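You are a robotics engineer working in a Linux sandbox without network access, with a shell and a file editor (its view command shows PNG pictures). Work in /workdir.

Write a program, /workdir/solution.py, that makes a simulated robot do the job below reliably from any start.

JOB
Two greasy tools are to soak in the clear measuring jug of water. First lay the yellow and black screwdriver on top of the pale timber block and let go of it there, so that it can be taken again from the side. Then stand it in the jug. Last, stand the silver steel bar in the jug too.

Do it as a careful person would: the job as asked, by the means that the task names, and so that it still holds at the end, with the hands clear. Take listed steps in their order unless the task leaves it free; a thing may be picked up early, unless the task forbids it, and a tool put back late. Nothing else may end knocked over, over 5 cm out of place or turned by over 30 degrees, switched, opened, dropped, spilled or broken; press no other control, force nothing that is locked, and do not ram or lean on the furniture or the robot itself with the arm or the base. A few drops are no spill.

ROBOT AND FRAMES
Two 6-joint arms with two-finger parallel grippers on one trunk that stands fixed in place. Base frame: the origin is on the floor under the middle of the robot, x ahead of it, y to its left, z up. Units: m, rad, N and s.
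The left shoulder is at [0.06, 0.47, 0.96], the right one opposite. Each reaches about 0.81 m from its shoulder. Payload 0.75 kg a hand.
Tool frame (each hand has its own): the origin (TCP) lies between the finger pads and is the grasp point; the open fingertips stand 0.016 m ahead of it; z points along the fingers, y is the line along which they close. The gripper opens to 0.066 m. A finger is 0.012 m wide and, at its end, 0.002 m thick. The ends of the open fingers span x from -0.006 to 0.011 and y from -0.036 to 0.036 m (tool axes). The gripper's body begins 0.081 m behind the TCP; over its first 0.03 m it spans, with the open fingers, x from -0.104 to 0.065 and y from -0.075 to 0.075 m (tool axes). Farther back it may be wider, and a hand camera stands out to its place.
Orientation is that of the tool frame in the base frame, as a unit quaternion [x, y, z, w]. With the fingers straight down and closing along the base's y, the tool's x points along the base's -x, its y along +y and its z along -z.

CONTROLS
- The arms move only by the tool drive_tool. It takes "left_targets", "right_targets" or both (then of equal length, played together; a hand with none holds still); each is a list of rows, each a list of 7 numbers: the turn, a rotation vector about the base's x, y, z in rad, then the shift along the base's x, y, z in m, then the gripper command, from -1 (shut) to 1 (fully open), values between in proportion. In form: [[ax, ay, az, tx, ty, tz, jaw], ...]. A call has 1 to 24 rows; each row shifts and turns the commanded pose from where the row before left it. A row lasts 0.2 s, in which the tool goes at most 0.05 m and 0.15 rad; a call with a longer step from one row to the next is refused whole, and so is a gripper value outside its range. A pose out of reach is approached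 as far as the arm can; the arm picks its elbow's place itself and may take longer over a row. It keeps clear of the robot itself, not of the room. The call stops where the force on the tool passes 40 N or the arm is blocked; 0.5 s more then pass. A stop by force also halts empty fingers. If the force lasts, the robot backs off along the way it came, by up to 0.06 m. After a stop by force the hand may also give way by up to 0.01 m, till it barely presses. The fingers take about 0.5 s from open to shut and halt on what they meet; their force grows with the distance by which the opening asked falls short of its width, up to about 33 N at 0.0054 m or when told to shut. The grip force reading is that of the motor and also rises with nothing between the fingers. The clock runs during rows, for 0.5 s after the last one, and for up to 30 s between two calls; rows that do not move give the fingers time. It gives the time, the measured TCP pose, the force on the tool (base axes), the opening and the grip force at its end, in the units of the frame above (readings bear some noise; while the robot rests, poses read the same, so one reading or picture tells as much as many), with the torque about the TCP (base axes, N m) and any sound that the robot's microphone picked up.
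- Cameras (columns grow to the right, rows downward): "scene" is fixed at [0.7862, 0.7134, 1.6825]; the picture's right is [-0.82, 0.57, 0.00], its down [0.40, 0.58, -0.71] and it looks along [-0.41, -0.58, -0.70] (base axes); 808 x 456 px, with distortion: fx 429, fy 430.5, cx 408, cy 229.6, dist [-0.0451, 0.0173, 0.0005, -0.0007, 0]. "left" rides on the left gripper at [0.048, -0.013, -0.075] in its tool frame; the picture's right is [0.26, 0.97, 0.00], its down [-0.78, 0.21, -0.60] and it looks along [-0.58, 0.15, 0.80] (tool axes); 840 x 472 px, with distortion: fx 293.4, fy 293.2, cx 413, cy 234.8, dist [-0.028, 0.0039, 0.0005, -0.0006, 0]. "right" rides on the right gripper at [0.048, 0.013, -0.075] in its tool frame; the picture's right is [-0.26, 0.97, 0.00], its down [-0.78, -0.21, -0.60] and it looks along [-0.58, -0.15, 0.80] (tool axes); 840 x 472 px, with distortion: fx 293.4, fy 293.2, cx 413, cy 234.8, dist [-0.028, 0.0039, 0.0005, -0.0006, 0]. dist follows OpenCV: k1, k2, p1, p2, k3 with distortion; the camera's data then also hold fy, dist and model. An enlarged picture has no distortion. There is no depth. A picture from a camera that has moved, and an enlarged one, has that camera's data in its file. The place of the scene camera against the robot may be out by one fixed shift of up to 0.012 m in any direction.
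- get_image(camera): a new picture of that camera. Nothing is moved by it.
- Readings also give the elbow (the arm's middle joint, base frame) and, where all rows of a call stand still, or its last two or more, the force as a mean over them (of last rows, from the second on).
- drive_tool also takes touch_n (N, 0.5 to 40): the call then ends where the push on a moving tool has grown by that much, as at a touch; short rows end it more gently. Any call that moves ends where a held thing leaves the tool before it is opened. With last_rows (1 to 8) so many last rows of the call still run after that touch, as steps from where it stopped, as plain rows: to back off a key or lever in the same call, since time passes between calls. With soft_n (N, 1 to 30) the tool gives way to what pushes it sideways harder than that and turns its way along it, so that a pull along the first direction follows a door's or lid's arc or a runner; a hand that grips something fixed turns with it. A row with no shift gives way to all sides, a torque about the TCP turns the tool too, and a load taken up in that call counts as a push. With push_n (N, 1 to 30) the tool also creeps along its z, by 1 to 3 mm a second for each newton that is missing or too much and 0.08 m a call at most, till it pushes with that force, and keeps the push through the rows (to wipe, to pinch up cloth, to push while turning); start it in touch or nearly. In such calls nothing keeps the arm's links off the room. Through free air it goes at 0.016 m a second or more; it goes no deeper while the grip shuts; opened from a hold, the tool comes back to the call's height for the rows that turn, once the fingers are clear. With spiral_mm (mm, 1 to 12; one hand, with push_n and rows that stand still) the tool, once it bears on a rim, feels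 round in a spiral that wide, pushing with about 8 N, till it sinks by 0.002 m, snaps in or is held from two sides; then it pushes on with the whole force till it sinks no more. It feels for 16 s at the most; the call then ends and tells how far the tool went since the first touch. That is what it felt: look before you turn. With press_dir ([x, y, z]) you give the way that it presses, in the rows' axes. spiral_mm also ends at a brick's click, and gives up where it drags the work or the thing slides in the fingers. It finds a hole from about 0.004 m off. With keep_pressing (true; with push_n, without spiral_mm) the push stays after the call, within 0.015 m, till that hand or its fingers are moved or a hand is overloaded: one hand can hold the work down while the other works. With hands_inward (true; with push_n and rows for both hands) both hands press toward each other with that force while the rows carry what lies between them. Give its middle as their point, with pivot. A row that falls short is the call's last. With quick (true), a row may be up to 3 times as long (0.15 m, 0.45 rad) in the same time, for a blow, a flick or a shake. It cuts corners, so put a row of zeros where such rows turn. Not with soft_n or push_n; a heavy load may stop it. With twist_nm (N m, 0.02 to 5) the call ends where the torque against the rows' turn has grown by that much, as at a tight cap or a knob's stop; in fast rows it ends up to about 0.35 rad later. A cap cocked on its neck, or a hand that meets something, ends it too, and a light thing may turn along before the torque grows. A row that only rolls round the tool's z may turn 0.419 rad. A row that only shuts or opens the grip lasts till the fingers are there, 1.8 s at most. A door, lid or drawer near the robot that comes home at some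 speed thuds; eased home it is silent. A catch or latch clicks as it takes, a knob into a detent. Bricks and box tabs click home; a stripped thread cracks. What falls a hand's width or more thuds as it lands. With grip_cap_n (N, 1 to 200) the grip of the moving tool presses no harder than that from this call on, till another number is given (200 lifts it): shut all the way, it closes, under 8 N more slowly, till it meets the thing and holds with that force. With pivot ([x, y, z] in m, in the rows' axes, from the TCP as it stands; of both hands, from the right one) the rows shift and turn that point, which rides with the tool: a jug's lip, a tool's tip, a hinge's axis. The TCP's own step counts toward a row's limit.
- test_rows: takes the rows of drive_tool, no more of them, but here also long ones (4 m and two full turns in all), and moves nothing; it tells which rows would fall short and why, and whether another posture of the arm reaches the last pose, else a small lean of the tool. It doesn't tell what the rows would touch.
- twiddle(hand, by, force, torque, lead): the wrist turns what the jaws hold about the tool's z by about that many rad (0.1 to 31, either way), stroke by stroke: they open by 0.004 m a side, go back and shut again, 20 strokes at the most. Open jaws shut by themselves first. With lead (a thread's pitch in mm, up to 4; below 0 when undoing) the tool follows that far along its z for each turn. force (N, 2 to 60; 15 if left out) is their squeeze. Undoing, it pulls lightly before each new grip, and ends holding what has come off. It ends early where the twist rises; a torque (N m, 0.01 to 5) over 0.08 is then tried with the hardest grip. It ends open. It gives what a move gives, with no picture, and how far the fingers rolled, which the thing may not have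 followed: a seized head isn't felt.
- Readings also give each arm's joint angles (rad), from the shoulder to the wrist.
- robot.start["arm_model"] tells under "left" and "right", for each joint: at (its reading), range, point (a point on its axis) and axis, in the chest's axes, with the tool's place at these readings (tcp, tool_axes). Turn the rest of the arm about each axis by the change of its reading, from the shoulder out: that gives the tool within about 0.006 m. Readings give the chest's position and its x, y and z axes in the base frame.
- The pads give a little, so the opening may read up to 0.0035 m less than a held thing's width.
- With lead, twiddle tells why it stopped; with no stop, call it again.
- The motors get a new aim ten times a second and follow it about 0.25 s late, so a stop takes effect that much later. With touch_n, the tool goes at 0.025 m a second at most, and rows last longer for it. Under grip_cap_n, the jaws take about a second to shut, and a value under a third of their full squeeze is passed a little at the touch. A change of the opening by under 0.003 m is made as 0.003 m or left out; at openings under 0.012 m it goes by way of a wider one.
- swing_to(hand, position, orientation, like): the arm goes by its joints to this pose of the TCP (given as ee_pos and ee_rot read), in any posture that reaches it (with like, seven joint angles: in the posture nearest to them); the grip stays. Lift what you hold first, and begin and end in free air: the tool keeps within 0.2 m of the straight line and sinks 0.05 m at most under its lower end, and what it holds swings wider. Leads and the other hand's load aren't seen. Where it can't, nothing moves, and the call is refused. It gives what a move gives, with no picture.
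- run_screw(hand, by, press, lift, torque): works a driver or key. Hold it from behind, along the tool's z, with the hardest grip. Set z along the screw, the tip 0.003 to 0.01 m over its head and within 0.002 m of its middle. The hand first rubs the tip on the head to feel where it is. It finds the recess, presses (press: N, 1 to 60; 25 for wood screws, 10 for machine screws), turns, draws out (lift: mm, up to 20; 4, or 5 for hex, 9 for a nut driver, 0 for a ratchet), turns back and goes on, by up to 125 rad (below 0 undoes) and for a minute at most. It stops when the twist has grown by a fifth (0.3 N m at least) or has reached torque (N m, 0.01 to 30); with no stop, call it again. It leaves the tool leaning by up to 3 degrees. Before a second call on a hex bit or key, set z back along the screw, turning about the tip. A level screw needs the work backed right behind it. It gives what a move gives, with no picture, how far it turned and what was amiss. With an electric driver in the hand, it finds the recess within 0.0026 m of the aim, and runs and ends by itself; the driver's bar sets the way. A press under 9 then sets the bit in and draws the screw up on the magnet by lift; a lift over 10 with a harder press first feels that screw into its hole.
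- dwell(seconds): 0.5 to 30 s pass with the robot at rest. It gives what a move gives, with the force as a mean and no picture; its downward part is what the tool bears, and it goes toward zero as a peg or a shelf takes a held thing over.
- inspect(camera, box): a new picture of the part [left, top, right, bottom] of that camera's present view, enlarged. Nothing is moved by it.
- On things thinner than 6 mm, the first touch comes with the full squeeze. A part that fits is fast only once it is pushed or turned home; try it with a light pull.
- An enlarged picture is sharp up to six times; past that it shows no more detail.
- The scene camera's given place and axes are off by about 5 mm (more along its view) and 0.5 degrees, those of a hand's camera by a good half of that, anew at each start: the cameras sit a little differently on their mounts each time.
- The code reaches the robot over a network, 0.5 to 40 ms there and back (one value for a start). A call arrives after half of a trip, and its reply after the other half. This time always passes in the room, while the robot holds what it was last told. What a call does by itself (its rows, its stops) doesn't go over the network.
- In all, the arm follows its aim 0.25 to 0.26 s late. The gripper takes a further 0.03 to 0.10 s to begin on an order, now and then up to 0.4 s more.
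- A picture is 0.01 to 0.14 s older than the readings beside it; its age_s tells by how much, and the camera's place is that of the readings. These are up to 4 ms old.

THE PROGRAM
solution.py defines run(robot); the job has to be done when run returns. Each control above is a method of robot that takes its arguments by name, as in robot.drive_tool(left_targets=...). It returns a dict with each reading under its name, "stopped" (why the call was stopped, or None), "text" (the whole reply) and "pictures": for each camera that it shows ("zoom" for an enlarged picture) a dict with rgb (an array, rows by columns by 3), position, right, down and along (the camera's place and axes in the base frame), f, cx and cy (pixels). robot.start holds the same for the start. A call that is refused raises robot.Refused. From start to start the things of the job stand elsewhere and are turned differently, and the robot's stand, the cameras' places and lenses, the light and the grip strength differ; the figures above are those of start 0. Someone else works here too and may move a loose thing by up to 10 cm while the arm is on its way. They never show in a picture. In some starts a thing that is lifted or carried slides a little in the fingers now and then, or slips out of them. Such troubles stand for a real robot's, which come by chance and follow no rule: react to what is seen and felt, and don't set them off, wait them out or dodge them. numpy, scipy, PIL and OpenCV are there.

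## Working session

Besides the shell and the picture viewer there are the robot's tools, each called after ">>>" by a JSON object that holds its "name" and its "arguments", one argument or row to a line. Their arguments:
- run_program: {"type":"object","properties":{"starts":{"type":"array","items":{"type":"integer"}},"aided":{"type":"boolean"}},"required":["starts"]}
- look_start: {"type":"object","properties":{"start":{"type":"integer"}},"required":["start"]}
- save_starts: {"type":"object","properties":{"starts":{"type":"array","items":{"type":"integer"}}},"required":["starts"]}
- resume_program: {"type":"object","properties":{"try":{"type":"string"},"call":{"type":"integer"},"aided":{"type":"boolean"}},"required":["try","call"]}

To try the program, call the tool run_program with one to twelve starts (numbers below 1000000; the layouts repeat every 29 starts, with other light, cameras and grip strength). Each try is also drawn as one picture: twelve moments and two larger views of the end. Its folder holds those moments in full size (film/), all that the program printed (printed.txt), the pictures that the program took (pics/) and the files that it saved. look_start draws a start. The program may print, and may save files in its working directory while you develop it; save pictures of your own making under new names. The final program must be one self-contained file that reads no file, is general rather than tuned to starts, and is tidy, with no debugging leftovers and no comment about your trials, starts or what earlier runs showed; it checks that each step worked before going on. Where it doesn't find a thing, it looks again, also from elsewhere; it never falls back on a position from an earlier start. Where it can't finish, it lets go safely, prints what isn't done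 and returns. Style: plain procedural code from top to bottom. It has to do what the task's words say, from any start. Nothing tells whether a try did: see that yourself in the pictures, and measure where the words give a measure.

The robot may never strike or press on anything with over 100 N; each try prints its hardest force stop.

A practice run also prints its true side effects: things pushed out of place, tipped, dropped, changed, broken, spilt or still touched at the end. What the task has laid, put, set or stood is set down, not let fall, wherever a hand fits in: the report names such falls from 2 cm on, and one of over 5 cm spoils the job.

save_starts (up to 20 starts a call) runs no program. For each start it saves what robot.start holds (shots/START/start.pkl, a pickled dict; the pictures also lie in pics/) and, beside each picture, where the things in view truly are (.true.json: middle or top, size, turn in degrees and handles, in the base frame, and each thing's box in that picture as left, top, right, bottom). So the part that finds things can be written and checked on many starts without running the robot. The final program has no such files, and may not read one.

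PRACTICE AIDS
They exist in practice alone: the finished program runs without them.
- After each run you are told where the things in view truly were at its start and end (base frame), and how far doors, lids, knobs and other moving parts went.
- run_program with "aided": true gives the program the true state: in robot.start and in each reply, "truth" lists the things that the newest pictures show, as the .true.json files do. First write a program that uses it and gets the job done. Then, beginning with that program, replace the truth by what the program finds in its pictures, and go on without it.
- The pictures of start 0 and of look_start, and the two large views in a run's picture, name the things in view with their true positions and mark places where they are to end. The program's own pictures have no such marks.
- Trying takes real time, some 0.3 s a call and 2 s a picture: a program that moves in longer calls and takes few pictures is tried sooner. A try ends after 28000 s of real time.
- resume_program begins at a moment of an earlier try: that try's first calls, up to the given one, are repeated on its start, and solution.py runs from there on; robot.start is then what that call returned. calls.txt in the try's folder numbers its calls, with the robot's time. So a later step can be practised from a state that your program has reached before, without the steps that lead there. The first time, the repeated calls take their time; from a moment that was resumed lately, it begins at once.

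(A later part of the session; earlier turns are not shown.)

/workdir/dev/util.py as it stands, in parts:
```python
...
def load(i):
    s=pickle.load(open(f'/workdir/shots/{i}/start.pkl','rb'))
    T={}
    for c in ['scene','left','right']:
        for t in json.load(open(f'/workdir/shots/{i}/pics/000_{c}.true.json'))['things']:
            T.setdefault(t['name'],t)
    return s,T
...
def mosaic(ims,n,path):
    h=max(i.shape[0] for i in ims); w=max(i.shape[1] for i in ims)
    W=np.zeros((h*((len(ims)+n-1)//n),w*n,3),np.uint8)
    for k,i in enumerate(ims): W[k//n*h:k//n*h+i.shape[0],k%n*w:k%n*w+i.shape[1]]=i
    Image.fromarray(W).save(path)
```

```bash
cd /workdir/dev; cat > fit1.py <<'E'
from util import *
from scipy.spatial.transform import Rotation as Rot
from scipy.optimize import least_squares
np.set_printoptions(suppress=True,precision=2,linewidth=160)
def rz(a): c,s=np.cos(a),np.sin(a); return np.array([[c,-s,0],[s,c,0],[0,0,1]])
def ry(a): c,s=np.cos(a),np.sin(a); return np.array([[c,0,s],[0,1,0],[-s,0,c]])
def fk(hand,q):
    sg=1 if hand=='right' else -1
    R=rz(sg*q[0])@ry(q[1]); p=np.array([.06,-.47*sg,.96])+R@[.0596,0,.3]
    R=R@ry(q[2]); p=p+R@[0,0,.3]
    R=R@rz(sg*q[3])@ry(q[4])@rz(sg*q[5]); return p+R@[0,0,.1997],R
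def grav(hand,q):
    def U(q):
        p,R=fk(hand,q); return (p-R[:,2]*.1)[2]
    return np.array([(U(q+e*1e-4)-U(q))/1e-4 for e in np.eye(6)])
for s,h,rg in [(0,'left',(0,50)),(0,'right',(0,50)),(14,'right',(0,38)),(14,'left',(2,50)),(2,'left',(0,13))]:
    L=pickle.load(open(f'../runs/004_start{s}/log.pkl','rb'))
    D=[]
    for t,r in L:
        if t=='pose_'+h:
            x=[x for x in r['truth'] if ('screwd' if h=='left' else 'extension') in x['name']][0]
            D.append((np.delete(r[h+'_joint angles'],2),np.array(r[h+'_ee_pos']),Rot.from_quat(r[h+'_ee_rot']).as_matrix(),x))
    D=D[rg[0]:rg[1]]
    print(s,h,len(D),'fk err',np.abs([fk(h,d[0])[0]-d[1] for d in D]).max(0)*1000)
    G=[grav(h,d[0]) for d in D]
    for name,mask in [('none',[0]*12),('off',[1]*6+[0]*6),('off+sag',[1]*12)]:
        def res(x,pr=True):
            o=[]
            for (q,p,R,t),g in zip(D,G):
                P,Q=fk(h,q+x[:6]*mask[:6]+x[6:12]*mask[6:]*g)
                c=P+Q@x[12:15]; d=Q@np.array([1,x[15],x[16]])
                a=np.radians(t['yaw'])
                o.append(np.r_[(c-t['centre'])*1000,(d[0]*np.sin(a)-d[1]*np.cos(a))*57*(abs(d[2])<.8)])
            return np.r_[np.ravel(o),x[:6]*10,x[6:12]*3] if pr else np.array(o)
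        f=least_squares(res,np.zeros(17),loss='soft_l1')
        print('  ',name,'rms',res(f.x,False).std(0),'off',np.degrees(f.x[:6]),'sag',np.degrees(f.x[6:12]),f.x[12:15]*1000,np.degrees(f.x[15:]))
E
python3 fit1.py; python3 -c "
from util import *
for s in (2,14):
  L=pickle.load(open(f'../runs/004_start{s}/log.pkl','rb'))
  for t,r in L[4:6]: print([x for x in r['truth'] if 'screwd' in x['name']])
"
```

```text
0 left 45 fk err [0.89 0.74 0.75]
   none rms [3.31 5.71 9.06 1.62] off [0. 0. 0. 0. 0. 0.] sag [0. 0. 0. 0. 0. 0.] [-56.51   2.91  15.92] [  0.65 -11.35]
   off rms [1.77 2.22 1.88 1.02] off [-1.91  0.31 -0.51  4.07  1.16 -0.39] sag [-0.  0.  0. -0. -0. -0.] [-57.19  -1.19  13.42] [  1.47 -11.12]
   off+sag rms [1.79 2.22 1.69 1.01] off [-1.9   0.71  0.22  4.09  1.17 -0.39] sag [-0.    0.49  2.23  8.69 -0.43 -0.  ] [-56.85  -1.17  12.33] [  1.51 -11.17]
0 right 45 fk err [0.56 0.77 0.9 ]
   none rms [1.17 2.02 3.56 0.49] off [0. 0. 0. 0. 0. 0.] sag [0. 0. 0. 0. 0. 0.] [-0.46  0.75  7.55] [-0.57 -2.2 ]
   off rms [0.7  0.78 0.74 0.31] off [ 0.77  0.2  -0.28 -1.77  0.35 -0.  ] sag [ 0. -0.  0. -0. -0.  0.] [-0.68  0.29  7.45] [-0.11 -2.08]
   off+sag rms [0.71 0.73 0.69 0.32] off [ 0.77  0.31  0.17 -1.76  0.23 -0.  ] sag [-0.    0.17  1.33  1.95 -2.59 -0.  ] [-0.67  0.34  7.15] [-0.13 -2.08]
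14 right 38 fk err [0.54 0.58 1.04]
   none rms [ 3.32  4.49  6.24 19.06] off [0. 0. 0. 0. 0. 0.] sag [0. 0. 0. 0. 0. 0.] [ 0.78 -0.15 21.42] [ -3.72 -63.92]
   off rms [ 3.02  3.69  3.8  19.46] off [-1.05 -0.5   0.54  2.44 -0.51 -3.9 ] sag [ 0.  0.  0. -0. -0.  0.] [ 0.53 -0.46 22.8 ] [ -0.64 -65.06]
   off+sag rms [ 3.16  3.62  3.69 19.15] off [-1.06 -1.33 -1.52  2.36 -0.97 -4.15] sag [-0.   -0.91 -6.5  -9.86 -4.45  0.  ] [ 0.53 -0.46 24.97] [ -0.66 -63.58]
14 left 43 fk err [0.64 0.85 1.07]
   none rms [ 9.38 11.72 12.57 32.11] off [0. 0. 0. 0. 0. 0.] sag [0. 0. 0. 0. 0. 0.] [-34.58  -2.79  62.49] [ 0.23 -1.22]
   off rms [ 8.97  9.67 11.33 31.09] off [ 1.36  0.17 -0.49 -2.86  0.16 -0.04] sag [-0.  0.  0.  0.  0. -0.] [-36.     0.35  62.2 ] [ 0.03 -4.74]
   off+sag rms [ 9.04  9.73 11.27 31.05] off [ 1.37 -0.12 -0.4  -2.85  0.12 -0.1 ] sag [ 0.   -0.61  0.21  0.19 -0.06 -0.  ] [-36.38   0.38  62.03] [ 0.08 -4.89]
2 left 13 fk err [0.35 0.92 0.72]
   none rms [2.83 4.65 3.65 4.64] off [0. 0. 0. 0. 0. 0.] sag [0. 0. 0. 0. 0. 0.] [-42.94   2.6   34.73] [ -1.25 -41.89]
   off rms [2.36 3.22 2.83 3.57] off [-0.81  0.05 -0.06  1.35 -0.31  0.81] sag [ 0.  0.  0. -0. -0. -0.] [-44.84   0.48  32.93] [ -1.28 -46.15]
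   off+sag rms [2.38 3.22 2.42 4.36] off [-0.82 -0.37 -2.91  1.54 -0.85  0.29] sag [  0.     0.57 -10.87  -2.29   2.74  -0.  ] [-44.57   1.24  34.81] [ -0.82 -41.45]
[{'name': 'cross screwdriver', 'centre': [0.349, 0.389, 0.875], 'size': [0.204, 0.034, 0.031], 'yaw': 69.0, 'tilt': 1, 'foot_top_z': [0.858, 0.892], 'handles': [[0.329, 0.337, 0.876]]}]
[{'name': 'cross screwdriver', 'centre': [0.344, 0.385, 1.118], 'size': [0.204, 0.034, 0.031], 'yaw': 72.0, 'tilt': 32, 'foot_top_z': [1.051, 1.185], 'handles': [[0.329, 0.339, 1.147]]}]
[{'name': 'cross screwdriver', 'centre': [0.392, 0.403, 0.875], 'size': [0.204, 0.034, 0.031], 'yaw': -67.0, 'tilt': 1, 'foot_top_z': [0.859, 0.892], 'handles': [[0.369, 0.455, 0.875]]}]
[{'name': 'cross screwdriver', 'centre': [0.387, 0.416, 1.102], 'size': [0.204, 0.034, 0.031], 'yaw': -60.0, 'tilt': 44, 'foot_top_z': [1.019, 1.184], 'handles': [[0.366, 0.451, 1.14]]}]
```

```bash
cd /workdir; cat > dev/explib.py <<'E'
import numpy as np, pickle, time
from scipy.spatial.transform import Rotation as Rot
LOG=[]; G={}; cmd={}
F=open('notes.txt','w')
def note(*a): print(*a,file=F,flush=True)
np.set_printoptions(suppress=True,precision=3,linewidth=200)
def rz(a): c,s=np.cos(a),np.sin(a); return np.array([[c,-s,0],[s,c,0],[0,0,1]])
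def ry(a): c,s=np.cos(a),np.sin(a); return np.array([[c,0,s],[0,1,0],[-s,0,c]])
def ori(az,pitch,roll=0): return rz(np.radians(az))@ry(np.radians(90+pitch))@rz(np.radians(roll))
def init(robot):
    G['robot']=robot; G['r']=s=robot.start
    for h in('left','right'): cmd[h]=[np.array(s[h+'_ee_pos']),Rot.from_quat(s[h+'_ee_rot'])]
def pos(h): return np.array(G['r'][h+'_ee_pos'])
def rot(h): return Rot.from_quat(G['r'][h+'_ee_rot']).as_matrix()
def go(h,p,R,jaw,step=.03,turn=.14,**k):
    R=Rot.from_matrix(R); d=np.array(p)-cmd[h][0]; a=(R*cmd[h][1].inv()).as_rotvec()
    n=max(1,int(np.ceil(max(np.linalg.norm(d)/step,np.linalg.norm(a)/turn))))
    cmd[h]=[np.array(p,float),R]
    for i in range(0,n,24):
        G['r']=r=G['robot'].drive_tool(**{h+'_targets':[[*(a/n),*(d/n),jaw]]*min(24,n-i)},**k)
        if r['stopped']:
            note('STOP',r['stopped']); cmd[h]=[pos(h),Rot.from_matrix(rot(h))]; break
    return r
def fine(h,p,R,jaw,n=3,**k):
    go(h,p,R,jaw,**k)
    for i in range(n):
        e=np.array(p)-pos(h)
        if np.linalg.norm(e)<.0015: break
        go(h,cmd[h][0]+.8*e,R,jaw)
    return G['r']
def thing(n): return [x for x in G['r']['truth'] if n in x['name']][0]
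def snap(cam,tag=''):
    r=G['robot'].get_image(camera=cam); LOG.append((tag,G['r'],r['pictures'][cam]))
def zoom(P,w=.45,tag=''):
    c=G['robot'].start['pictures']['scene']; d=np.array(P)-c['position']; z=d@c['along']
    u=c['f']*(d@c['right'])/z+c['cx']; v=c['f']*(d@c['down'])/z+c['cy']; k=c['f']*w/z/2
    r=G['robot'].inspect(camera='scene',box=[int(max(0,u-k)),int(max(0,v-k*.56)),int(min(808,u+k)),int(min(456,v+k*.56))]); LOG.append((tag,G['r'],r['pictures']['zoom']))
def sd(h):
    t=thing('screwd'); c=np.array(t['centre']); d=c-t['handles'][0]; d/=np.linalg.norm(d); R=rot(h)
    e=pos(h)-c; s=e@d
    return 't %.1f s %.0f off %s pitch %.0f inhand %.0f tilt %d yaw %d open %.4f grip %.0f c %s F %s'%(G['r']['clock'],s*1000,np.round(R.T@(s*d-e)*1000),np.degrees(np.arcsin(-d[2])),np.degrees(np.arctan2(d@R[:,0],d@R[:,2])),t['tilt'],t['yaw'],G['r'][h+'_opening'],G['r'][h+'_gripper_force'],c,G['r'][h+'_ft_force'])
def done(): pickle.dump(LOG,open('log.pkl','wb'))
Z=np.array([0,0,1.])
E
cat dev/explib.py - > solution.py <<'E'
def run(robot):
    init(robot); h='left'
    for pitch,zz,s in [(90,.880,-15),(90,.880,-25),(90,.880,-32),(90,.880,-40),(90,.880,-48),(90,.880,-56),(90,.888,-25),(90,.888,-35),(90,.888,-45),(90,.888,-56),(90,.880,-70),(90,.880,-80),(90,.880,-88)]:
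        t=thing('screwd'); a=np.radians(t['yaw']); d=np.array([np.cos(a),np.sin(a),0]); p=np.array(t['centre'])+d*s/1000; p[2]=zz+.003
        R=ori(t['yaw'],pitch)
        go(h,p+Z*.2,R,1); fine(h,p+Z*.04,R,1); fine(h,p,R,1,step=.015)
        note('---',pitch,zz,s); note('open',sd(h))
        go(h,cmd[h][0],R,-1); note('shut',sd(h))
        p0=cmd[h][0].copy()
        go(h,p0+Z*.06,R,-1,step=.015); note('lift',sd(h))
        G['r']=robot.dwell(seconds=4); note('wait',sd(h))
        if s==-15: p=np.array([.40,.46,p[2]]); go(h,p+Z*.06,R,-1)
        fine(h,p,R,-1,step=.015); note('down',sd(h))
        go(h,cmd[h][0],R,1); go(h,cmd[h][0]+Z*.05,R,1); note('free',sd(h))
E
```

```text
(no output)
```

>>> {"name": "run_program", "arguments": {
  "starts": [0],
  "aided": true
}}

```text
start 0: the program ran to its end; ended at 259 s after 203 calls; force stops 0; side effects: none; picture: runs/005_start0/film.png
truly, at the start (base frame, m): cross screwdriver middle [0.505, 0.441, 0.875], turned -62.0 degrees; small pale timber block middle [0.353, 0.15, 0.92], turned -97.0 degrees; measuring jug middle [0.54, -0.005, 0.932], turned 74.0 degrees; extension bar middle [0.423, -0.23, 0.869], turned 161.0 degrees; counter zero button middle [0.582, 0.194, 0.929], slid to -0.0 (shut 0.0, open 0.004); jog button middle [0.582, 0.236, 0.929], slid to -0.0 (shut 0.0, open 0.004); line main switch middle [0.588, 0.142, 0.932], turned to 90.0 degrees (shut 0.0, open 90.0); conveyor stop button middle [0.582, 0.278, 0.929], slid to -0.0 (shut 0.0, open 0.004); conveyor start button middle [0.582, 0.32, 0.929], slid to -0.0 (shut 0.0, open 0.004)
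truly, at the end (base frame, m): cross screwdriver middle [0.403, 0.446, 0.875], turned -43.0 degrees; small pale timber block middle [0.353, 0.15, 0.92], turned -97.0 degrees; measuring jug middle [0.54, -0.005, 0.932], turned 74.0 degrees; extension bar middle [0.423, -0.23, 0.869], turned 161.0 degrees; conveyor start button middle [0.582, 0.32, 0.929], slid to -0.0 (shut 0.0, open 0.004); conveyor stop button middle [0.582, 0.278, 0.929], slid to -0.0 (shut 0.0, open 0.004); jog button middle [0.582, 0.236, 0.929], slid to -0.0 (shut 0.0, open 0.004); counter zero button middle [0.582, 0.194, 0.929], slid to -0.0 (shut 0.0, open 0.004); syringe plunger middle [0.686, 0.681, 0.876], slid to -0.0 (shut 0.0, open 0.066); blue tote tray middle [0.685, 0.685, 0.882], turned -90.0 degrees; syringe plunger middle [0.68, 0.722, 0.876], slid to -0.0 (shut 0.0, open 0.066); test syringe middle [0.701, 0.722, 0.875], turned 91.0 degrees; syringe plunger middle [0.683, 0.755, 0.876], slid to -0.0 (shut 0.0, open 0.066); line main switch middle [0.588, 0.142, 0.932], turned to 90.0 degrees (shut 0.0, open 90.0); speed dial middle [0.667, 0.21, 0.933], turned to 50.0 degrees (shut 0.0, open 100.0); scrap syringe middle [0.704, 0.754, 0.875], turned 88.0 degrees
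truly, parts that move: counter zero button slides from 0 (shut) to 4 (open) mm: -0 at the start, -0 to -0 on the way, -0 at the end; jog button slides from 0 (shut) to 4 (open) mm: -0 at the start, -0 to -0 on the way, -0 at the end; line main switch turns from 0 (shut) to 90 (open) degrees: 90 at the start, 90 to 90 on the way, 90 at the end; conveyor stop button slides from 0 (shut) to 4 (open) mm: -0 at the start, -0 to -0 on the way, -0 at the end; conveyor start button slides from 0 (shut) to 4 (open) mm: -0 at the start, -0 to -0 on the way, -0 at the end; speed dial turns from 0 (shut) to 100 (open) degrees: 50 at the start, 50 to 50 on the way, 50 at the end; syringe plunger slides from 0 (shut) to 66 (open) mm: -0 at the start, -0 to -0 on the way, -0 at the end; conveyor emergency stop slides from 0 (shut) to 8 (open) mm: 0 at the start, 0 to 0 on the way, 0 at the end
```

```bash
cd /workdir; sed 's/ F .*//' runs/005_start0/notes.txt | grep -v "^open\|^down" | sed 's/grip.* c / /'
```

```text
--- 90 0.88 -15
shut t 11.3 s -15 off [0. 1. 6.] pitch -0 inhand -90 tilt 2 yaw -61 open 0.0255  [0.504 0.441 0.875]
lift t 12.7 s -15 off [-0. -0.  5.] pitch -0 inhand -91 tilt 1 yaw -61 open 0.0252  [0.501 0.44  0.917]
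wait t 17.2 s -15 off [-0. -0.  6.] pitch -0 inhand -91 tilt 1 yaw -61 open 0.0252  [0.502 0.44  0.919]
free t 24.0 s -15 off [-0.  5. 46.] pitch -0 inhand -91 tilt 0 yaw -60 open 0.0661  [0.408 0.446 0.875]
--- 90 0.88 -25
shut t 33.5 s -25 off [-0. -1.  7.] pitch -1 inhand -91 tilt 0 yaw -60 open 0.0269  [0.407 0.445 0.876]
lift t 35.1 s -25 off [-0. -2.  7.] pitch -0 inhand -91 tilt 2 yaw -60 open 0.0269  [0.405 0.443 0.923]
wait t 39.6 s -26 off [-0. -2.  7.] pitch -0 inhand -90 tilt 1 yaw -60 open 0.0269  [0.406 0.442 0.925]
free t 44.9 s -24 off [-0.  3. 45.] pitch -0 inhand -90 tilt 0 yaw -60 open 0.0658  [0.406 0.446 0.875]
--- 90 0.88 -32
shut t 54.6 s -32 off [ 0. -1.  7.] pitch -0 inhand -90 tilt 0 yaw -58 open 0.0291  [0.405 0.445 0.875]
lift t 56.0 s -33 off [-0. -2.  7.] pitch -0 inhand -90 tilt 2 yaw -59 open 0.0291  [0.402 0.442 0.923]
wait t 60.5 s -33 off [-0. -1.  6.] pitch -0 inhand -90 tilt 2 yaw -59 open 0.0291  [0.403 0.442 0.925]
free t 64.4 s -34 off [-0.  5. 45.] pitch -0 inhand -90 tilt 0 yaw -58 open 0.0661  [0.406 0.447 0.875]
--- 90 0.88 -40
shut t 73.5 s -41 off [-0. -1.  6.] pitch -1 inhand -90 tilt 2 yaw -57 open 0.0308  [0.406 0.446 0.876]
lift t 74.8 s -43 off [-0. -1.  6.] pitch -0 inhand -90 tilt 4 yaw -58 open 0.0308  [0.401 0.444 0.922]
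wait t 79.3 s -42 off [-0. -2.  6.] pitch -0 inhand -90 tilt 4 yaw -58 open 0.0308  [0.401 0.444 0.924]
free t 84.6 s -41 off [-0.  2. 43.] pitch -0 inhand -91 tilt 0 yaw -57 open 0.0658  [0.404 0.446 0.875]
--- 90 0.88 -48
shut t 93.9 s -49 off [-0. -1.  7.] pitch -1 inhand -91 tilt 2 yaw -56 open 0.0322  [0.404 0.445 0.876]
lift t 95.4 s -50 off [-0. -2.  7.] pitch -0 inhand -90 tilt 3 yaw -57 open 0.0322  [0.404 0.442 0.925]
wait t 99.9 s -49 off [-0. -1.  7.] pitch -0 inhand -90 tilt 3 yaw -57 open 0.0322  [0.404 0.442 0.927]
free t 104.5 s -49 off [-0.  4. 46.] pitch -0 inhand -90 tilt 0 yaw -56 open 0.0661  [0.403 0.446 0.875]
--- 90 0.88 -56
shut t 111.9 s -58 off [-0. -1.  7.] pitch -1 inhand -90 tilt 2 yaw -56 open 0.0325  [0.403 0.445 0.876]
lift t 113.4 s -58 off [-0. -1.  7.] pitch -0 inhand -91 tilt 4 yaw -56 open 0.0325  [0.398 0.443 0.922]
wait t 117.9 s -59 off [ 0. -1.  7.] pitch 1 inhand -89 tilt 4 yaw -56 open 0.0325  [0.399 0.443 0.923]
free t 122.5 s -59 off [-0.  4. 44.] pitch -0 inhand -90 tilt 0 yaw -55 open 0.0655  [0.402 0.445 0.875]
--- 90 0.888 -25
shut t 131.6 s -26 off [-0. -2. 15.] pitch -1 inhand -91 tilt 10 yaw -54 open 0.0266  [0.4   0.443 0.876]
lift t 133.1 s -27 off [-0. -3. 14.] pitch -0 inhand -91 tilt 8 yaw -55 open 0.0266  [0.396 0.441 0.923]
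wait t 137.6 s -27 off [-0. -3. 14.] pitch -0 inhand -91 tilt 9 yaw -55 open 0.0266  [0.397 0.441 0.925]
free t 142.2 s -27 off [-0.  6. 52.] pitch -0 inhand -91 tilt 0 yaw -54 open 0.0661  [0.403 0.446 0.875]
--- 90 0.888 -35
shut t 151.3 s -36 off [-0. -2. 14.] pitch -1 inhand -91 tilt 4 yaw -52 open 0.0297  [0.402 0.444 0.876]
lift t 152.8 s -37 off [-0. -3. 14.] pitch 1 inhand -90 tilt 2 yaw -53 open 0.0297  [0.399 0.442 0.922]
wait t 157.3 s -37 off [-0. -3. 15.] pitch -0 inhand -91 tilt 2 yaw -53 open 0.0297  [0.4   0.441 0.924]
free t 161.9 s -37 off [-0.  3. 53.] pitch -0 inhand -91 tilt 0 yaw -52 open 0.0655  [0.403 0.445 0.875]
--- 90 0.888 -45
shut t 170.8 s -47 off [-0. -2. 14.] pitch -0 inhand -90 tilt 1 yaw -50 open 0.0314  [0.403 0.443 0.875]
lift t 172.1 s -47 off [-0. -3. 14.] pitch 1 inhand -90 tilt 1 yaw -51 open 0.0314  [0.401 0.441 0.923]
wait t 176.6 s -47 off [-0. -2. 14.] pitch -0 inhand -91 tilt 1 yaw -51 open 0.0314  [0.402 0.441 0.925]
free t 180.4 s -48 off [-0.  3. 54.] pitch -0 inhand -90 tilt 0 yaw -50 open 0.0661  [0.403 0.445 0.875]
--- 90 0.888 -56
shut t 189.3 s -58 off [ 0. -2. 15.] pitch -0 inhand -90 tilt 1 yaw -48 open 0.0322  [0.403 0.444 0.875]
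lift t 190.6 s -58 off [-0. -3. 16.] pitch -0 inhand -91 tilt 3 yaw -49 open 0.0322  [0.398 0.441 0.921]
wait t 195.1 s -58 off [-0. -3. 16.] pitch -0 inhand -91 tilt 3 yaw -49 open 0.0322  [0.399 0.441 0.923]
free t 200.4 s -56 off [-0.  2. 54.] pitch -0 inhand -90 tilt 0 yaw -48 open 0.0661  [0.402 0.443 0.875]
--- 90 0.88 -70
shut t 209.1 s -70 off [-0. -1.  7.] pitch -1 inhand -90 tilt 2 yaw -46 open 0.0322  [0.403 0.443 0.876]
lift t 210.6 s -71 off [-0. -2.  7.] pitch -0 inhand -91 tilt 4 yaw -47 open 0.0322  [0.398 0.44  0.922]
wait t 215.1 s -72 off [-0. -2.  7.] pitch 1 inhand -90 tilt 4 yaw -47 open 0.0322  [0.399 0.44  0.923]
free t 219.8 s -70 off [-0.  5. 45.] pitch -0 inhand -90 tilt 0 yaw -46 open 0.0661  [0.402 0.444 0.875]
--- 90 0.88 -80
shut t 228.3 s -80 off [-0. -1.  8.] pitch -1 inhand -91 tilt 2 yaw -45 open 0.0319  [0.402 0.443 0.876]
lift t 229.9 s -82 off [-0. -2.  8.] pitch -0 inhand -90 tilt 4 yaw -46 open 0.0319  [0.398 0.44  0.923]
wait t 234.4 s -81 off [-0. -2.  7.] pitch -0 inhand -90 tilt 4 yaw -46 open 0.0319  [0.398 0.44  0.925]
free t 239.7 s -78 off [-0.  3. 46.] pitch -0 inhand -90 tilt 0 yaw -45 open 0.0658  [0.402 0.445 0.875]
--- 90 0.88 -88
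shut t 247.0 s -89 off [ 0. -2.  8.] pitch -0 inhand -89 tilt 0 yaw -45 open 0.0255  [0.402 0.445 0.875]
lift t 248.3 s -89 off [ 0. -1.  8.] pitch 1 inhand -90 tilt 2 yaw -44 open 0.0249  [0.398 0.443 0.92 ]
wait t 252.8 s -90 off [ 0. -2.  8.] pitch 1 inhand -89 tilt 2 yaw -44 open 0.0249  [0.4   0.444 0.922]
free t 258.6 s -87 off [-0.  3. 48.] pitch -0 inhand -90 tilt 0 yaw -43 open 0.0655  [0.403 0.446 0.875]
```

```bash
cd /workdir; cat dev/explib.py - > solution.py <<'E'
def run(robot):
    init(robot); h='left'; first=True
    for pitch,zz,s in [(90,.880,-40),(90,.880,-56),(90,.873,-56),(90,.876,-56),(90,.885,-56),(90,.873,-75),(90,.880,-75),(90,.873,-45),(90,.873,-35),(90,.873,-25),(50,.873,-75),(50,.878,-75),(50,.883,-75),(50,.873,-60),(50,.878,-60)]:
        t=thing('screwd'); a=np.radians(t['yaw']); d=np.array([np.cos(a),np.sin(a),0]); p=np.array(t['centre'])+d*s/1000; p[2]=zz+.003
        R=ori(t['yaw'],pitch)
        go(h,p+Z*.2,R,1); fine(h,p+Z*.04,R,1); fine(h,p,R,1,step=.015)
        note('---',pitch,zz,s); note('open',sd(h))
        go(h,cmd[h][0],R,-1); note('shut',sd(h))
        p0=cmd[h][0].copy()
        go(h,p0+Z*.2,R,-1,step=.03); note('lift',sd(h))
        G['r']=robot.dwell(seconds=1); note('wait',sd(h))
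        if first: p=np.array([.38,.44,p[2]]); R=ori(-10,90); go(h,p+Z*.06,R,-1); first=False
        fine(h,p,R,-1,step=.025); note('down',sd(h))
        go(h,cmd[h][0],R,1); go(h,cmd[h][0]+Z*.05,R,1); note('free',sd(h))
E
```

```text
(no output)
```

>>> {"name": "run_program", "arguments": {
  "starts": [0,14],
  "aided": true
}}

```text
start 0: the program ran to its end; ended at 271 s after 235 calls; force stops 1, the hardest at 46 N; side effects: none; picture: runs/006_start0/film.png
truly, at the start (base frame, m): cross screwdriver middle [0.505, 0.441, 0.875], turned -62.0 degrees; small pale timber block middle [0.353, 0.15, 0.92], turned -97.0 degrees; measuring jug middle [0.54, -0.005, 0.932], turned 74.0 degrees; extension bar middle [0.423, -0.23, 0.869], turned 161.0 degrees; counter zero button middle [0.582, 0.194, 0.929], slid to -0.0 (shut 0.0, open 0.004); jog button middle [0.582, 0.236, 0.929], slid to -0.0 (shut 0.0, open 0.004); line main switch middle [0.588, 0.142, 0.932], turned to 90.0 degrees (shut 0.0, open 90.0); conveyor stop button middle [0.582, 0.278, 0.929], slid to -0.0 (shut 0.0, open 0.004); conveyor start button middle [0.582, 0.32, 0.929], slid to -0.0 (shut 0.0, open 0.004)
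truly, at the end (base frame, m): cross screwdriver middle [0.362, 0.411, 0.875], turned -43.0 degrees; small pale timber block middle [0.353, 0.15, 0.92], turned -97.0 degrees; measuring jug middle [0.54, -0.005, 0.932], turned 74.0 degrees; extension bar middle [0.423, -0.23, 0.869], turned 161.0 degrees; conveyor start button middle [0.582, 0.32, 0.929], slid to -0.0 (shut 0.0, open 0.004); conveyor stop button middle [0.582, 0.278, 0.929], slid to -0.0 (shut 0.0, open 0.004); jog button middle [0.582, 0.236, 0.929], slid to -0.0 (shut 0.0, open 0.004); counter zero button middle [0.582, 0.194, 0.929], slid to -0.0 (shut 0.0, open 0.004); line main switch middle [0.588, 0.142, 0.932], turned to 90.0 degrees (shut 0.0, open 90.0); speed dial middle [0.667, 0.21, 0.933], turned to 50.0 degrees (shut 0.0, open 100.0); syringe plunger middle [0.686, 0.681, 0.876], slid to -0.0 (shut 0.0, open 0.066); blue tote tray middle [0.685, 0.685, 0.882], turned -90.0 degrees
truly, parts that move: counter zero button slides from 0 (shut) to 4 (open) mm: -0 at the start, -0 to -0 on the way, -0 at the end; jog button slides from 0 (shut) to 4 (open) mm: -0 at the start, -0 to -0 on the way, -0 at the end; line main switch turns from 0 (shut) to 90 (open) degrees: 90 at the start, 90 to 90 on the way, 90 at the end; conveyor stop button slides from 0 (shut) to 4 (open) mm: -0 at the start, -0 to -0 on the way, -0 at the end; conveyor start button slides from 0 (shut) to 4 (open) mm: -0 at the start, -0 to -0 on the way, -0 at the end; syringe plunger slides from 0 (shut) to 66 (open) mm: -0 at the start, -0 to -0 on the way, -0 at the end; speed dial turns from 0 (shut) to 100 (open) degrees: 50 at the start, 50 to 50 on the way, 50 at the end; conveyor emergency stop slides from 0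 (shut) to 8 (open) mm: 0 at the start, 0 to 0 on the way, 0 at the end

start 14: the program ran to its end; ended at 253 s after 214 calls; force stops 8, the hardest at 54 N; side effects: none; picture: runs/006_start14/film.png
truly, at the start (base frame, m): cross screwdriver middle [0.391, 0.403, 0.875], turned -65.0 degrees; small pale timber block middle [0.355, 0.101, 0.92], turned -176.0 degrees; measuring jug middle [0.583, -0.095, 0.932], turned 29.0 degrees; extension bar middle [0.327, -0.217, 0.869], turned -153.0 degrees; jog button middle [0.532, 0.186, 0.929], slid to -0.0 (shut 0.0, open 0.004); counter zero button middle [0.532, 0.144, 0.929], slid to -0.0 (shut 0.0, open 0.004); conveyor stop button middle [0.532, 0.228, 0.929], slid to -0.0 (shut 0.0, open 0.004); conveyor start button middle [0.532, 0.27, 0.929], slid to -0.0 (shut 0.0, open 0.004); line main switch middle [0.538, 0.092, 0.932], turned to 90.0 degrees (shut 0.0, open 90.0); speed dial middle [0.617, 0.16, 0.933], turned to 50.0 degrees (shut 0.0, open 100.0); conveyor emergency stop middle [0.63, 0.092, 0.951], slid to 0.0 (shut 0.0, open 0.008)
truly, at the end (base frame, m): cross screwdriver middle [0.41, 0.409, 0.868], turned -93.0 degrees; small pale timber block middle [0.355, 0.101, 0.92], turned -176.0 degrees; measuring jug middle [0.583, -0.095, 0.932], turned 29.0 degrees; extension bar middle [0.327, -0.217, 0.869], turned -153.0 degrees; conveyor start button middle [0.532, 0.27, 0.929], slid to -0.0 (shut 0.0, open 0.004); conveyor stop button middle [0.532, 0.228, 0.929], slid to -0.0 (shut 0.0, open 0.004); syringe middle [0.654, 0.603, 0.875], turned 97.0 degrees; syringe plunger middle [0.636, 0.631, 0.876], slid to -0.0 (shut 0.0, open 0.066); blue tote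 tray middle [0.635, 0.635, 0.882], turned -90.0 degrees; syringe middle [0.657, 0.631, 0.875], turned 91.0 degrees; test syringe middle [0.651, 0.672, 0.875], turned 91.0 degrees; jog button middle [0.532, 0.186, 0.929], slid to -0.0 (shut 0.0, open 0.004); scrap syringe middle [0.654, 0.704, 0.875], turned 88.0 degrees; counter zero button middle [0.532, 0.144, 0.929], slid to -0.0 (shut 0.0, open 0.004); syringe plunger middle [0.775, 0.44, 0.89], slid to -0.0 (shut 0.0, open 0.066); syringe middle [0.775, 0.419, 0.89], turned 0.0 degrees
truly, parts that move: jog button slides from 0 (shut) to 4 (open) mm: -0 at the start, -0 to -0 on the way, -0 at the end; counter zero button slides from 0 (shut) to 4 (open) mm: -0 at the start, -0 to -0 on the way, -0 at the end; conveyor stop button slides from 0 (shut) to 4 (open) mm: -0 at the start, -0 to -0 on the way, -0 at the end; conveyor start button slides from 0 (shut) to 4 (open) mm: -0 at the start, -0 to -0 on the way, -0 at the end; line main switch turns from 0 (shut) to 90 (open) degrees: 90 at the start, 90 to 90 on the way, 90 at the end; speed dial turns from 0 (shut) to 100 (open) degrees: 50 at the start, 50 to 50 on the way, 50 at the end; conveyor emergency stop slides from 0 (shut) to 8 (open) mm: 0 at the start, 0 to 0 on the way, 0 at the end; syringe plunger slides from 0 (shut) to 66 (open) mm: -0 at the start, -0 to -0 on the way, -0 at the end
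```

```bash
cd /workdir; for s in 0 14; do sed 's/ F .*//' runs/006_start$s/notes.txt | grep -v "^open\|^down\|^wait\|^free" | sed 's/grip.*//; s/inhand [-0-9]* //; s/yaw [-0-9]* //' | tr '\n' ' ' | sed 's/---/\n/g'; echo; done
```

```text
 90 0.88 -40 shut t 10.5 s -40 off [ 0. -1.  7.] pitch -0 tilt 1 open 0.0308  lift t 12.4 s -41 off [-0. -1.  7.] pitch -0 tilt 3 open 0.0308  
 90 0.88 -56 shut t 27.9 s -58 off [-0. -2.  8.] pitch -1 tilt 1 open 0.0325  lift t 29.8 s -57 off [ 0. -4.  7.] pitch 2 tilt 3 open 0.0325  
 90 0.873 -56 shut t 46.0 s -58 off [ 0. -1.  1.] pitch 1 tilt 8 open 0.0325  lift t 48.0 s -58 off [ 0. -3. -0.] pitch 2 tilt 9 open 0.0316  
 90 0.876 -56 shut t 64.8 s -58 off [-0. -2.  1.] pitch 1 tilt 22 open 0.0314  lift t 66.7 s -58 off [ 0. -3.  1.] pitch 2 tilt 21 open 0.0314  
 90 0.885 -56 shut t 83.2 s -57 off [ 0. -3. 12.] pitch -0 tilt 20 open 0.0330  lift t 85.1 s -56 off [ 0. -5. 12.] pitch 2 tilt 19 open 0.0330  
 90 0.873 -75 shut t 101.0 s -77 off [ 0. -1.  1.] pitch -0 tilt 21 open 0.0311  lift t 102.9 s -77 off [ 0. -2. -0.] pitch 3 tilt 19 open 0.0308  
 90 0.88 -75 shut t 118.6 s -76 off [ 0. -2.  8.] pitch -0 tilt 20 open 0.0325  lift t 120.5 s -75 off [ 0. -4.  8.] pitch 1 tilt 19 open 0.0325  
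 90 0.873 -45 shut t 137.0 s -46 off [ 0. -3.  1.] pitch 1 tilt 18 open 0.0319  lift t 138.9 s -46 off [ 0. -4.  1.] pitch 2 tilt 16 open 0.0316  
 90 0.873 -35 shut t 153.4 s -37 off [ 0. -3.  1.] pitch -1 tilt 10 open 0.0305  lift t 155.3 s -37 off [ 0. -4.  1.] pitch 2 tilt 8 open 0.0302  
 90 0.873 -25 shut t 171.1 s -26 off [ 0. -3.  1.] pitch 1 tilt 12 open 0.0274  lift t 173.0 s -26 off [ 0. -5.  1.] pitch 2 tilt 10 open 0.0274  
 50 0.873 -75 shut t 190.4 s -77 off [-0.  9.  1.] pitch 1 tilt 8 open 0.0333  lift t 191.3 s -76 off [-0.  9.  2.] pitch 1 tilt 8 open 0.0333  STOP stopped in row 2 (left hand): the force on the tool passed its limit at 46 N (the readings are from after the stop); the commanded pose is now the measured one 
 50 0.878 -75 shut t 203.4 s -76 off [4. 8. 6.] pitch -1 tilt 1 open 0.0344  lift t 205.7 s -74 off [6. 1. 7.] pitch 1 tilt 2 open 0.0344  
 50 0.883 -75 shut t 224.0 s -75 off [ 6.  8. 10.] pitch -0 tilt 0 open 0.0353  lift t 226.2 s -76 off [ 9. -2. 11.] pitch 1 tilt 2 open 0.0330  
 50 0.873 -60 shut t 242.8 s 13 off [ -0. -13.   0.] pitch 1 tilt 28 open 0.0000  lift t 245.2 s 13 off [116. -25. 146.] pitch -0 tilt 0 open 0.0000  
 50 0.878 -60 shut t 262.5 s -59 off [ 3. 10.  5.] pitch -0 tilt 3 open 0.0333  lift t 264.5 s -61 off [3. 1. 4.] pitch -1 tilt 1 open 0.0333  

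 90 0.88 -40 shut t 9.8 s -40 off [0. 2. 6.] pitch 1 tilt 4 open 0.0310  STOP stopped in row 5 (left hand): the held thing left the tool; the commanded pose is now the measured one lift t 11.7 s -45 off [  8. -22. 114.] pitch 4 tilt 101 open 0.0000  
 90 0.88 -56 shut t 28.6 s -58 off [0. 2. 6.] pitch 4 tilt 99 open 0.0293  lift t 30.5 s -56 off [1. 2. 5.] pitch 8 tilt 98 open 0.0290  
 90 0.873 -56 STOP stopped in row 1 (left hand): the force on the tool passed its limit at 51 N (the readings are from after the stop); the commanded pose is now the measured one shut t 44.4 s -57 off [ 0. -1.  1.] pitch 4 tilt 101 open 0.0548  lift t 46.3 s -55 off [0. 3. 0.] pitch 5 tilt 99 open 0.0290  
 90 0.876 -56 shut t 60.3 s -56 off [0. 1. 2.] pitch 4 tilt 99 open 0.0285  lift t 62.2 s -54 off [0. 2. 1.] pitch 8 tilt 99 open 0.0280  
 90 0.885 -56 shut t 75.3 s -57 off [ 1.  2. 12.] pitch 4 tilt 100 open 0.0293  lift t 77.2 s -55 off [ 1.  3. 11.] pitch 6 tilt 98 open 0.0293  
 90 0.873 -75 STOP stopped in row 1 (left hand): the force on the tool passed its limit at 40 N (the readings are from after the stop); the commanded pose is now the measured one shut t 89.8 s -74 off [-0. -0. -1.] pitch 4 tilt 101 open 0.0405  lift t 91.7 s -73 off [ 0.  2. -1.] pitch 5 tilt 99 open 0.0270  
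 90 0.88 -75 shut t 106.4 s -75 off [0. 3. 5.] pitch 4 tilt 99 open 0.0288  STOP stopped in row 7 (left hand): the held thing left the tool; the commanded pose is now the measured one lift t 108.9 s -49 off [-27.  99. 169.] pitch 7 tilt 137 open 0.0000  
 90 0.873 -45 shut t 123.3 s -46 off [0. 0. 0.] pitch 7 tilt 136 open 0.0305  lift t 125.2 s -43 off [-0. -0. -0.] pitch 8 tilt 132 open 0.0300  
 90 0.873 -35 shut t 138.5 s -35 off [0. 0. 2.] pitch 6 tilt 135 open 0.0293  lift t 140.4 s -34 off [ 0. -0.  1.] pitch 7 tilt 133 open 0.0293  
 90 0.873 -25 shut t 153.4 s -26 off [ 0. -0.  3.] pitch 7 tilt 137 open 0.0272  lift t 155.3 s -25 off [ 0. -0.  3.] pitch 7 tilt 135 open 0.0272  STOP stopped in row 1 (left hand): the force on the tool passed its limit at 40 N (the readings are from after the stop); the commanded pose is now the measured one 
 50 0.873 -75 shut t 170.7 s -78 off [ 3. -7.  3.] pitch 8 tilt 146 open 0.0315  lift t 172.6 s -79 off [ 3. -4.  3.] pitch 8 tilt 144 open 0.0315  STOP stopped in row 1 (left hand): the force on the tool passed its limit at 41 N (the readings are from after the stop); the commanded pose is now the measured one 
 50 0.878 -75 shut t 189.3 s -80 off [ 1. -8.  2.] pitch 9 tilt 155 open 0.0325  lift t 191.2 s -80 off [ 2. -4.  2.] pitch 8 tilt 150 open 0.0312  
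 50 0.883 -75 shut t 206.7 s -77 off [ 5. -8.  6.] pitch 7 tilt 171 open 0.0320  STOP stopped in row 5 (left hand): the held thing left the tool; the commanded pose is now the measured one lift t 208.7 s -89 off [98. -4. 89.] pitch 7 tilt 173 open 0.0000  STOP stopped in row 5 (left hand): the force on the tool passed its limit at 47 N (the readings are from after the stop); the commanded pose is now the measured one STOP stopped in row 1 (left hand): the force on the tool passed its limit at 54 N (the readings are from after the stop); the commanded pose is now the measured one STOP stopped in row 1 (left hand): the force on the tool passed its limit at 47 N (the readings are from after the stop); the commanded pose is now the measured one 
 50 0.873 -60 shut t 225.3 s -64 off [ 6. -8.  6.] pitch 8 tilt 170 open 0.0320  lift t 227.2 s -64 off [ 7. -4.  6.] pitch 8 tilt 171 open 0.0320  STOP stopped in row 1 (left hand): the force on the tool passed its limit at 42 N (the readings are from after the stop); the commanded pose is now the measured one 
 50 0.878 -60 shut t 244.0 s -63 off [ 6. -9.  7.] pitch 7 tilt 169 open 0.0325  lift t 245.9 s -65 off [ 7. -5.  6.] pitch 12 tilt 167 open 0.0315  
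```

```bash
cd /workdir; cat dev/explib.py - > solution.py <<'E'
def run(robot):
    init(robot); h='right'
    c=robot.start['pictures']['scene']
    go('left',[.3,.47,1.2],ori(0,90),1)
    p=np.array([.42,-.12,1.08]); v=p+Z*.05-c['position']; v/=np.linalg.norm(v)
    z=np.cross(Z,v); z/=np.linalg.norm(z); z*=np.sign(z[1])
    p=np.array([.42,-.05,1.2]); v=p-.06*z-c['position']; v/=np.linalg.norm(v); z-=v*(z@v); z/=np.linalg.norm(z)
    go(h,[.4,-.3,1.25],ori(30,40),1)
    for x in (v,np.cross(v,z)):
        R=np.stack([x,np.cross(z,x),z],1)
        fine(h,p,R,1); zoom(p-.07*z,.42,'side')
    go(h,[.42,-.2,1.15],ori(35,45),1)
    go(h,[.36,-.24,1.0],ori(35,90),1)
    for j in (1,0,-.7,-1):
        go(h,*[cmd[h][0],cmd[h][1].as_matrix()],j); snap(h,'fing')
    go(h,[.36,-.24,1.15],ori(35,60),1)
    az=10; u=np.array([np.cos(np.radians(az)),np.sin(np.radians(az)),0]); S=np.array([.06,-.47,0])
    for r_,z_ in [(.6,1.1),(.66,1.03),(.68,1.03),(.70,1.03),(.70,1.0),(.71,1.0),(.72,1.0),(.72,.98),(.72,1.0),(.73,1.0),(.73,.98),(.738,.98),(.75,.98),(.7,1.0),(.6,1.1)]:
        p=S+u*r_+Z*z_
        r=go(h,p,ori(az,40),1,step=.03 if r_<.67 else .005)
        note(r_,z_,np.round((pos(h)-p)*1000),r['right_ft_force'],r['right_joint angles'])
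    # touch the table
    p=np.array([.36,-.3,.93]); R=ori(20,60)
    go(h,p+Z*.1,R,0); fine(h,p,R,0)
    go(h,cmd[h][0]-Z*.03,R,0,step=.005); note('pre',pos(h),cmd[h][0],G['r']['right_ft_force'])
    for k in range(18):
        r=go(h,cmd[h][0]-Z*.003,R,0); note(np.round(pos(h)*1000,1),np.round(cmd[h][0][2]*1000,1),r['right_ft_force'])
        if r['stopped']: break
    go(h,p+Z*.02,R,0);go(h,p-Z*.02,R,0,step=.005); note('pre',pos(h),cmd[h][0],G['r']['right_ft_force'])
    r=go(h,p-Z*.08,R,0,step=.004,touch_n=6); note(np.round(pos(h)*1000,1),r['right_ft_force'])
    r=go(h,cmd[h][0],rot(h),0); note(np.round(pos(h)*1000,1),r['right_ft_force'])
    r=go(h,cmd[h][0],rot(h),0); note(np.round(pos(h)*1000,1),r['right_ft_force'])
    go(h,p+Z*.2,R,1)
    go(h,[.3,-.47,1.2],ori(0,90),1)
    for n in ('screwd','extension','jug','timber','jog'): zoom(thing(n)['centre'],{'timber':.5,'jog':.6,'jug':.4}.get(n,.25),n)
    done()
E
```

```text
(no output)
```

>>> {"name": "run_program", "arguments": {
  "starts": [2],
  "aided": true
}}

```text
start 2: the program crashed; ended at 75 s after 65 calls; force stops 1, the hardest at 60 N; side effects: none; picture: runs/007_start2/film.png
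truly, at the start (base frame, m): cross screwdriver middle [0.351, 0.388, 0.875], turned 71.0 degrees; small pale timber block middle [0.319, 0.128, 0.92], turned 156.0 degrees; measuring jug middle [0.569, -0.155, 0.932], turned -116.0 degrees; extension bar middle [0.268, -0.247, 0.869], turned 62.0 degrees; counter zero button middle [0.532, 0.144, 0.929], slid to -0.0 (shut 0.0, open 0.004); jog button middle [0.532, 0.186, 0.929], slid to -0.0 (shut 0.0, open 0.004); line main switch middle [0.538, 0.092, 0.932], turned to 90.0 degrees (shut 0.0, open 90.0); conveyor stop button middle [0.532, 0.228, 0.929], slid to -0.0 (shut 0.0, open 0.004); conveyor start button middle [0.532, 0.27, 0.929], slid to -0.0 (shut 0.0, open 0.004); speed dial middle [0.617, 0.16, 0.933], turned to 50.0 degrees (shut 0.0, open 100.0); conveyor emergency stop middle [0.63, 0.092, 0.951], slid to 0.0 (shut 0.0, open 0.008)
truly, at the end (base frame, m): cross screwdriver middle [0.351, 0.388, 0.875], turned 71.0 degrees; small pale timber block middle [0.319, 0.128, 0.92], turned 156.0 degrees; measuring jug middle [0.569, -0.155, 0.932], turned -116.0 degrees; extension bar middle [0.268, -0.247, 0.869], turned 62.0 degrees; conveyor start button middle [0.532, 0.27, 0.929], slid to -0.0 (shut 0.0, open 0.004); conveyor stop button middle [0.532, 0.228, 0.929], slid to -0.0 (shut 0.0, open 0.004)
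truly, parts that move: counter zero button slides from 0 (shut) to 4 (open) mm: -0 at the start, -0 to -0 on the way, -0 at the end; jog button slides from 0 (shut) to 4 (open) mm: -0 at the start, -0 to -0 on the way, -0 at the end; line main switch turns from 0 (shut) to 90 (open) degrees: 90 at the start, 90 to 90 on the way, 90 at the end; conveyor stop button slides from 0 (shut) to 4 (open) mm: -0 at the start, -0 to -0 on the way, -0 at the end; conveyor start button slides from 0 (shut) to 4 (open) mm: -0 at the start, -0 to -0 on the way, -0 at the end; speed dial turns from 0 (shut) to 100 (open) degrees: 50 at the start, 50 to 50 on the way, 50 at the end; conveyor emergency stop slides from 0 (shut) to 8 (open) mm: 0 at the start, 0 to 0 on the way, 0 at the end; loading table right drawer slides from 0 (shut) to 340 (open) mm: 0 at the start, 0 to 0 on the way, 0 at the end
Traceback (most recent call last):
  File "solution.py", line 78, in run
    for n in ('screwd','extension','jug','timber','jog'): zoom(thing(n)['centre'],{'timber':.5,'jog':.6,'jug':.4}.get(n,.25),n)
                                                               ~~~~~^^^
  File "solution.py", line 31, in thing
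    def thing(n): return [x for x in G['r']['truth'] if n in x['name']][0]
                         ~~~~~~~~~~~~~~~~~~~~~~~~~~~~~~~~~~~~~~~~~~~~~~^^^
IndexError: list index out of range
```

```bash
cd /workdir; cut -c1-170 runs/007_start2/notes.txt; cd dev; python3 -c "
from util import *
L=pickle.load(open('../runs/007_start2/log.pkl','rb'))
mosaic([p['rgb'] for t,r,p in L[:6]],2,'../pics/a.png')"
```

```text
0.6 1.1 [-4.  2. -7.] [-18.9, -2.6, -4.3] [0.178, 0.3, 0.0, 1.283, 0.002, 0.707, -0.003]
0.66 1.03 [-4. -0. -8.] [-21.6, -2.6, -3.9] [0.175, 0.548, 0.0, 1.129, 0.003, 0.613, -0.005]
0.68 1.03 [-2.  1. -8.] [-27.2, -4.9, -5.5] [0.175, 0.641, 0.0, 0.972, 0.005, 0.67, -0.007]
0.7 1.03 [-2.  0. -9.] [-31.5, -5.7, -7.0] [0.175, 0.742, 0.0, 0.792, 0.005, 0.747, -0.009]
0.7 1.0 [-1. -0. -6.] [10.9, 2.0, 6.4] [0.175, 0.747, 0.0, 0.874, 0.003, 0.658, -0.005]
0.71 1.0 [-3. -1. -8.] [-31.9, -5.4, -6.0] [0.175, 0.794, 0.0, 0.794, 0.003, 0.695, -0.007]
0.72 1.0 [-2. -0. -9.] [-34.1, -5.1, -6.0] [0.173, 0.866, 0.0, 0.663, 0.005, 0.754, -0.009]
0.72 0.98 [-1. -0. -8.] [5.5, 0.5, 4.4] [0.173, 0.871, 0.0, 0.717, 0.003, 0.693, -0.005]
0.72 1.0 [ -2.  -1. -11.] [-32.9, -6.3, -5.8] [0.175, 0.867, 0.0, 0.665, 0.003, 0.752, -0.005]
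0.73 1.0 [-2. -0. -9.] [-34.8, -5.4, -5.2] [0.173, 0.956, 0.0, 0.49, 0.005, 0.836, -0.007]
0.73 0.98 [ -1.  -0. -28.] [32.5, 5.9, 2.9] [0.173, 0.972, 0.0, 0.576, 0.003, 0.761, -0.007]
0.738 0.98 [ -2.  -1. -10.] [-31.4, -4.6, -4.5] [0.173, 1.021, 0.0, 0.435, 0.005, 0.829, -0.007]
0.75 0.98 [ -9.  -2. -10.] [-15.3, -2.6, -0.1] [0.173, 1.103, 0.0, 0.271, 0.003, 0.908, -0.007]
0.7 1.0 [ -7.  -2. -34.] [32.5, 6.3, 0.8] [0.175, 0.75, 0.0, 0.944, 0.003, 0.623, -0.005]
0.6 1.1 [ -3.   0. -22.] [21.5, 3.3, 3.9] [0.176, 0.312, 0.0, 1.312, 0.002, 0.675, -0.003]
pre [ 0.364 -0.298  0.904] [ 0.372 -0.296  0.901] [1.8, 1.3, 7.7]
[ 364.3 -298.5  901.1] 897.6 [0.9, 1.0, 7.4]
[ 364.3 -298.3  898.6] 894.6 [0.7, 1.5, 8.1]
[ 364.8 -298.5  896.2] 891.6 [2.1, 0.4, 8.2]
[ 364.5 -298.5  892.3] 888.6 [2.0, 0.9, 7.4]
[ 364.  -298.8  889.5] 885.6 [1.2, 0.5, 7.8]
[ 364.4 -298.5  886.8] 882.6 [1.7, 2.3, 6.9]
[ 364.6 -298.3  884.2] 879.6 [1.8, 1.2, 7.1]
[ 364.9 -298.2  881.1] 876.6 [0.4, 0.4, 10.3]
[ 365.1 -298.2  880.8] 873.6 [-4.7, 1.0, 19.8]
[ 365.2 -298.1  880.7] 870.6 [-9.5, 0.2, 25.5]
[ 365.1 -297.7  880.5] 867.6 [-15.9, -2.4, 35.7]
STOP stopped in row 1 (right hand): the force on the tool passed its limit at 60 N (the readings are from after the stop); the commanded pose is now the measured one
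[ 364.5 -297.7  881.3] 881.3 [-5.3, -2.7, 2.5]
pre [ 0.362 -0.299  0.914] [ 0.36 -0.3   0.91] [1.6, 1.2, 7.7]
STOP stopped in row 11 (right hand): the force on the tool changed by as much as was asked; the commanded pose now lies on the row's line, as far along as the tool got
[ 362.5 -298.1  881.2] [-3.8, -2.5, -3.3]
[ 362.5 -298.1  881.2] [-3.1, -2.8, -3.3]
[ 362.5 -298.1  881.3] [-3.0, -2.6, -1.4]Traceback (most recent call last):
  File "<string>", line 3, in <module>
    L=pickle.load(open('../runs/007_start2/log.pkl','rb'))
                  ~~~~^^^^^^^^^^^^^^^^^^^^^^^^^^^^^^^^^^^
FileNotFoundError: [Errno 2] No such file or directory: '../runs/007_start2/log.pkl'
```

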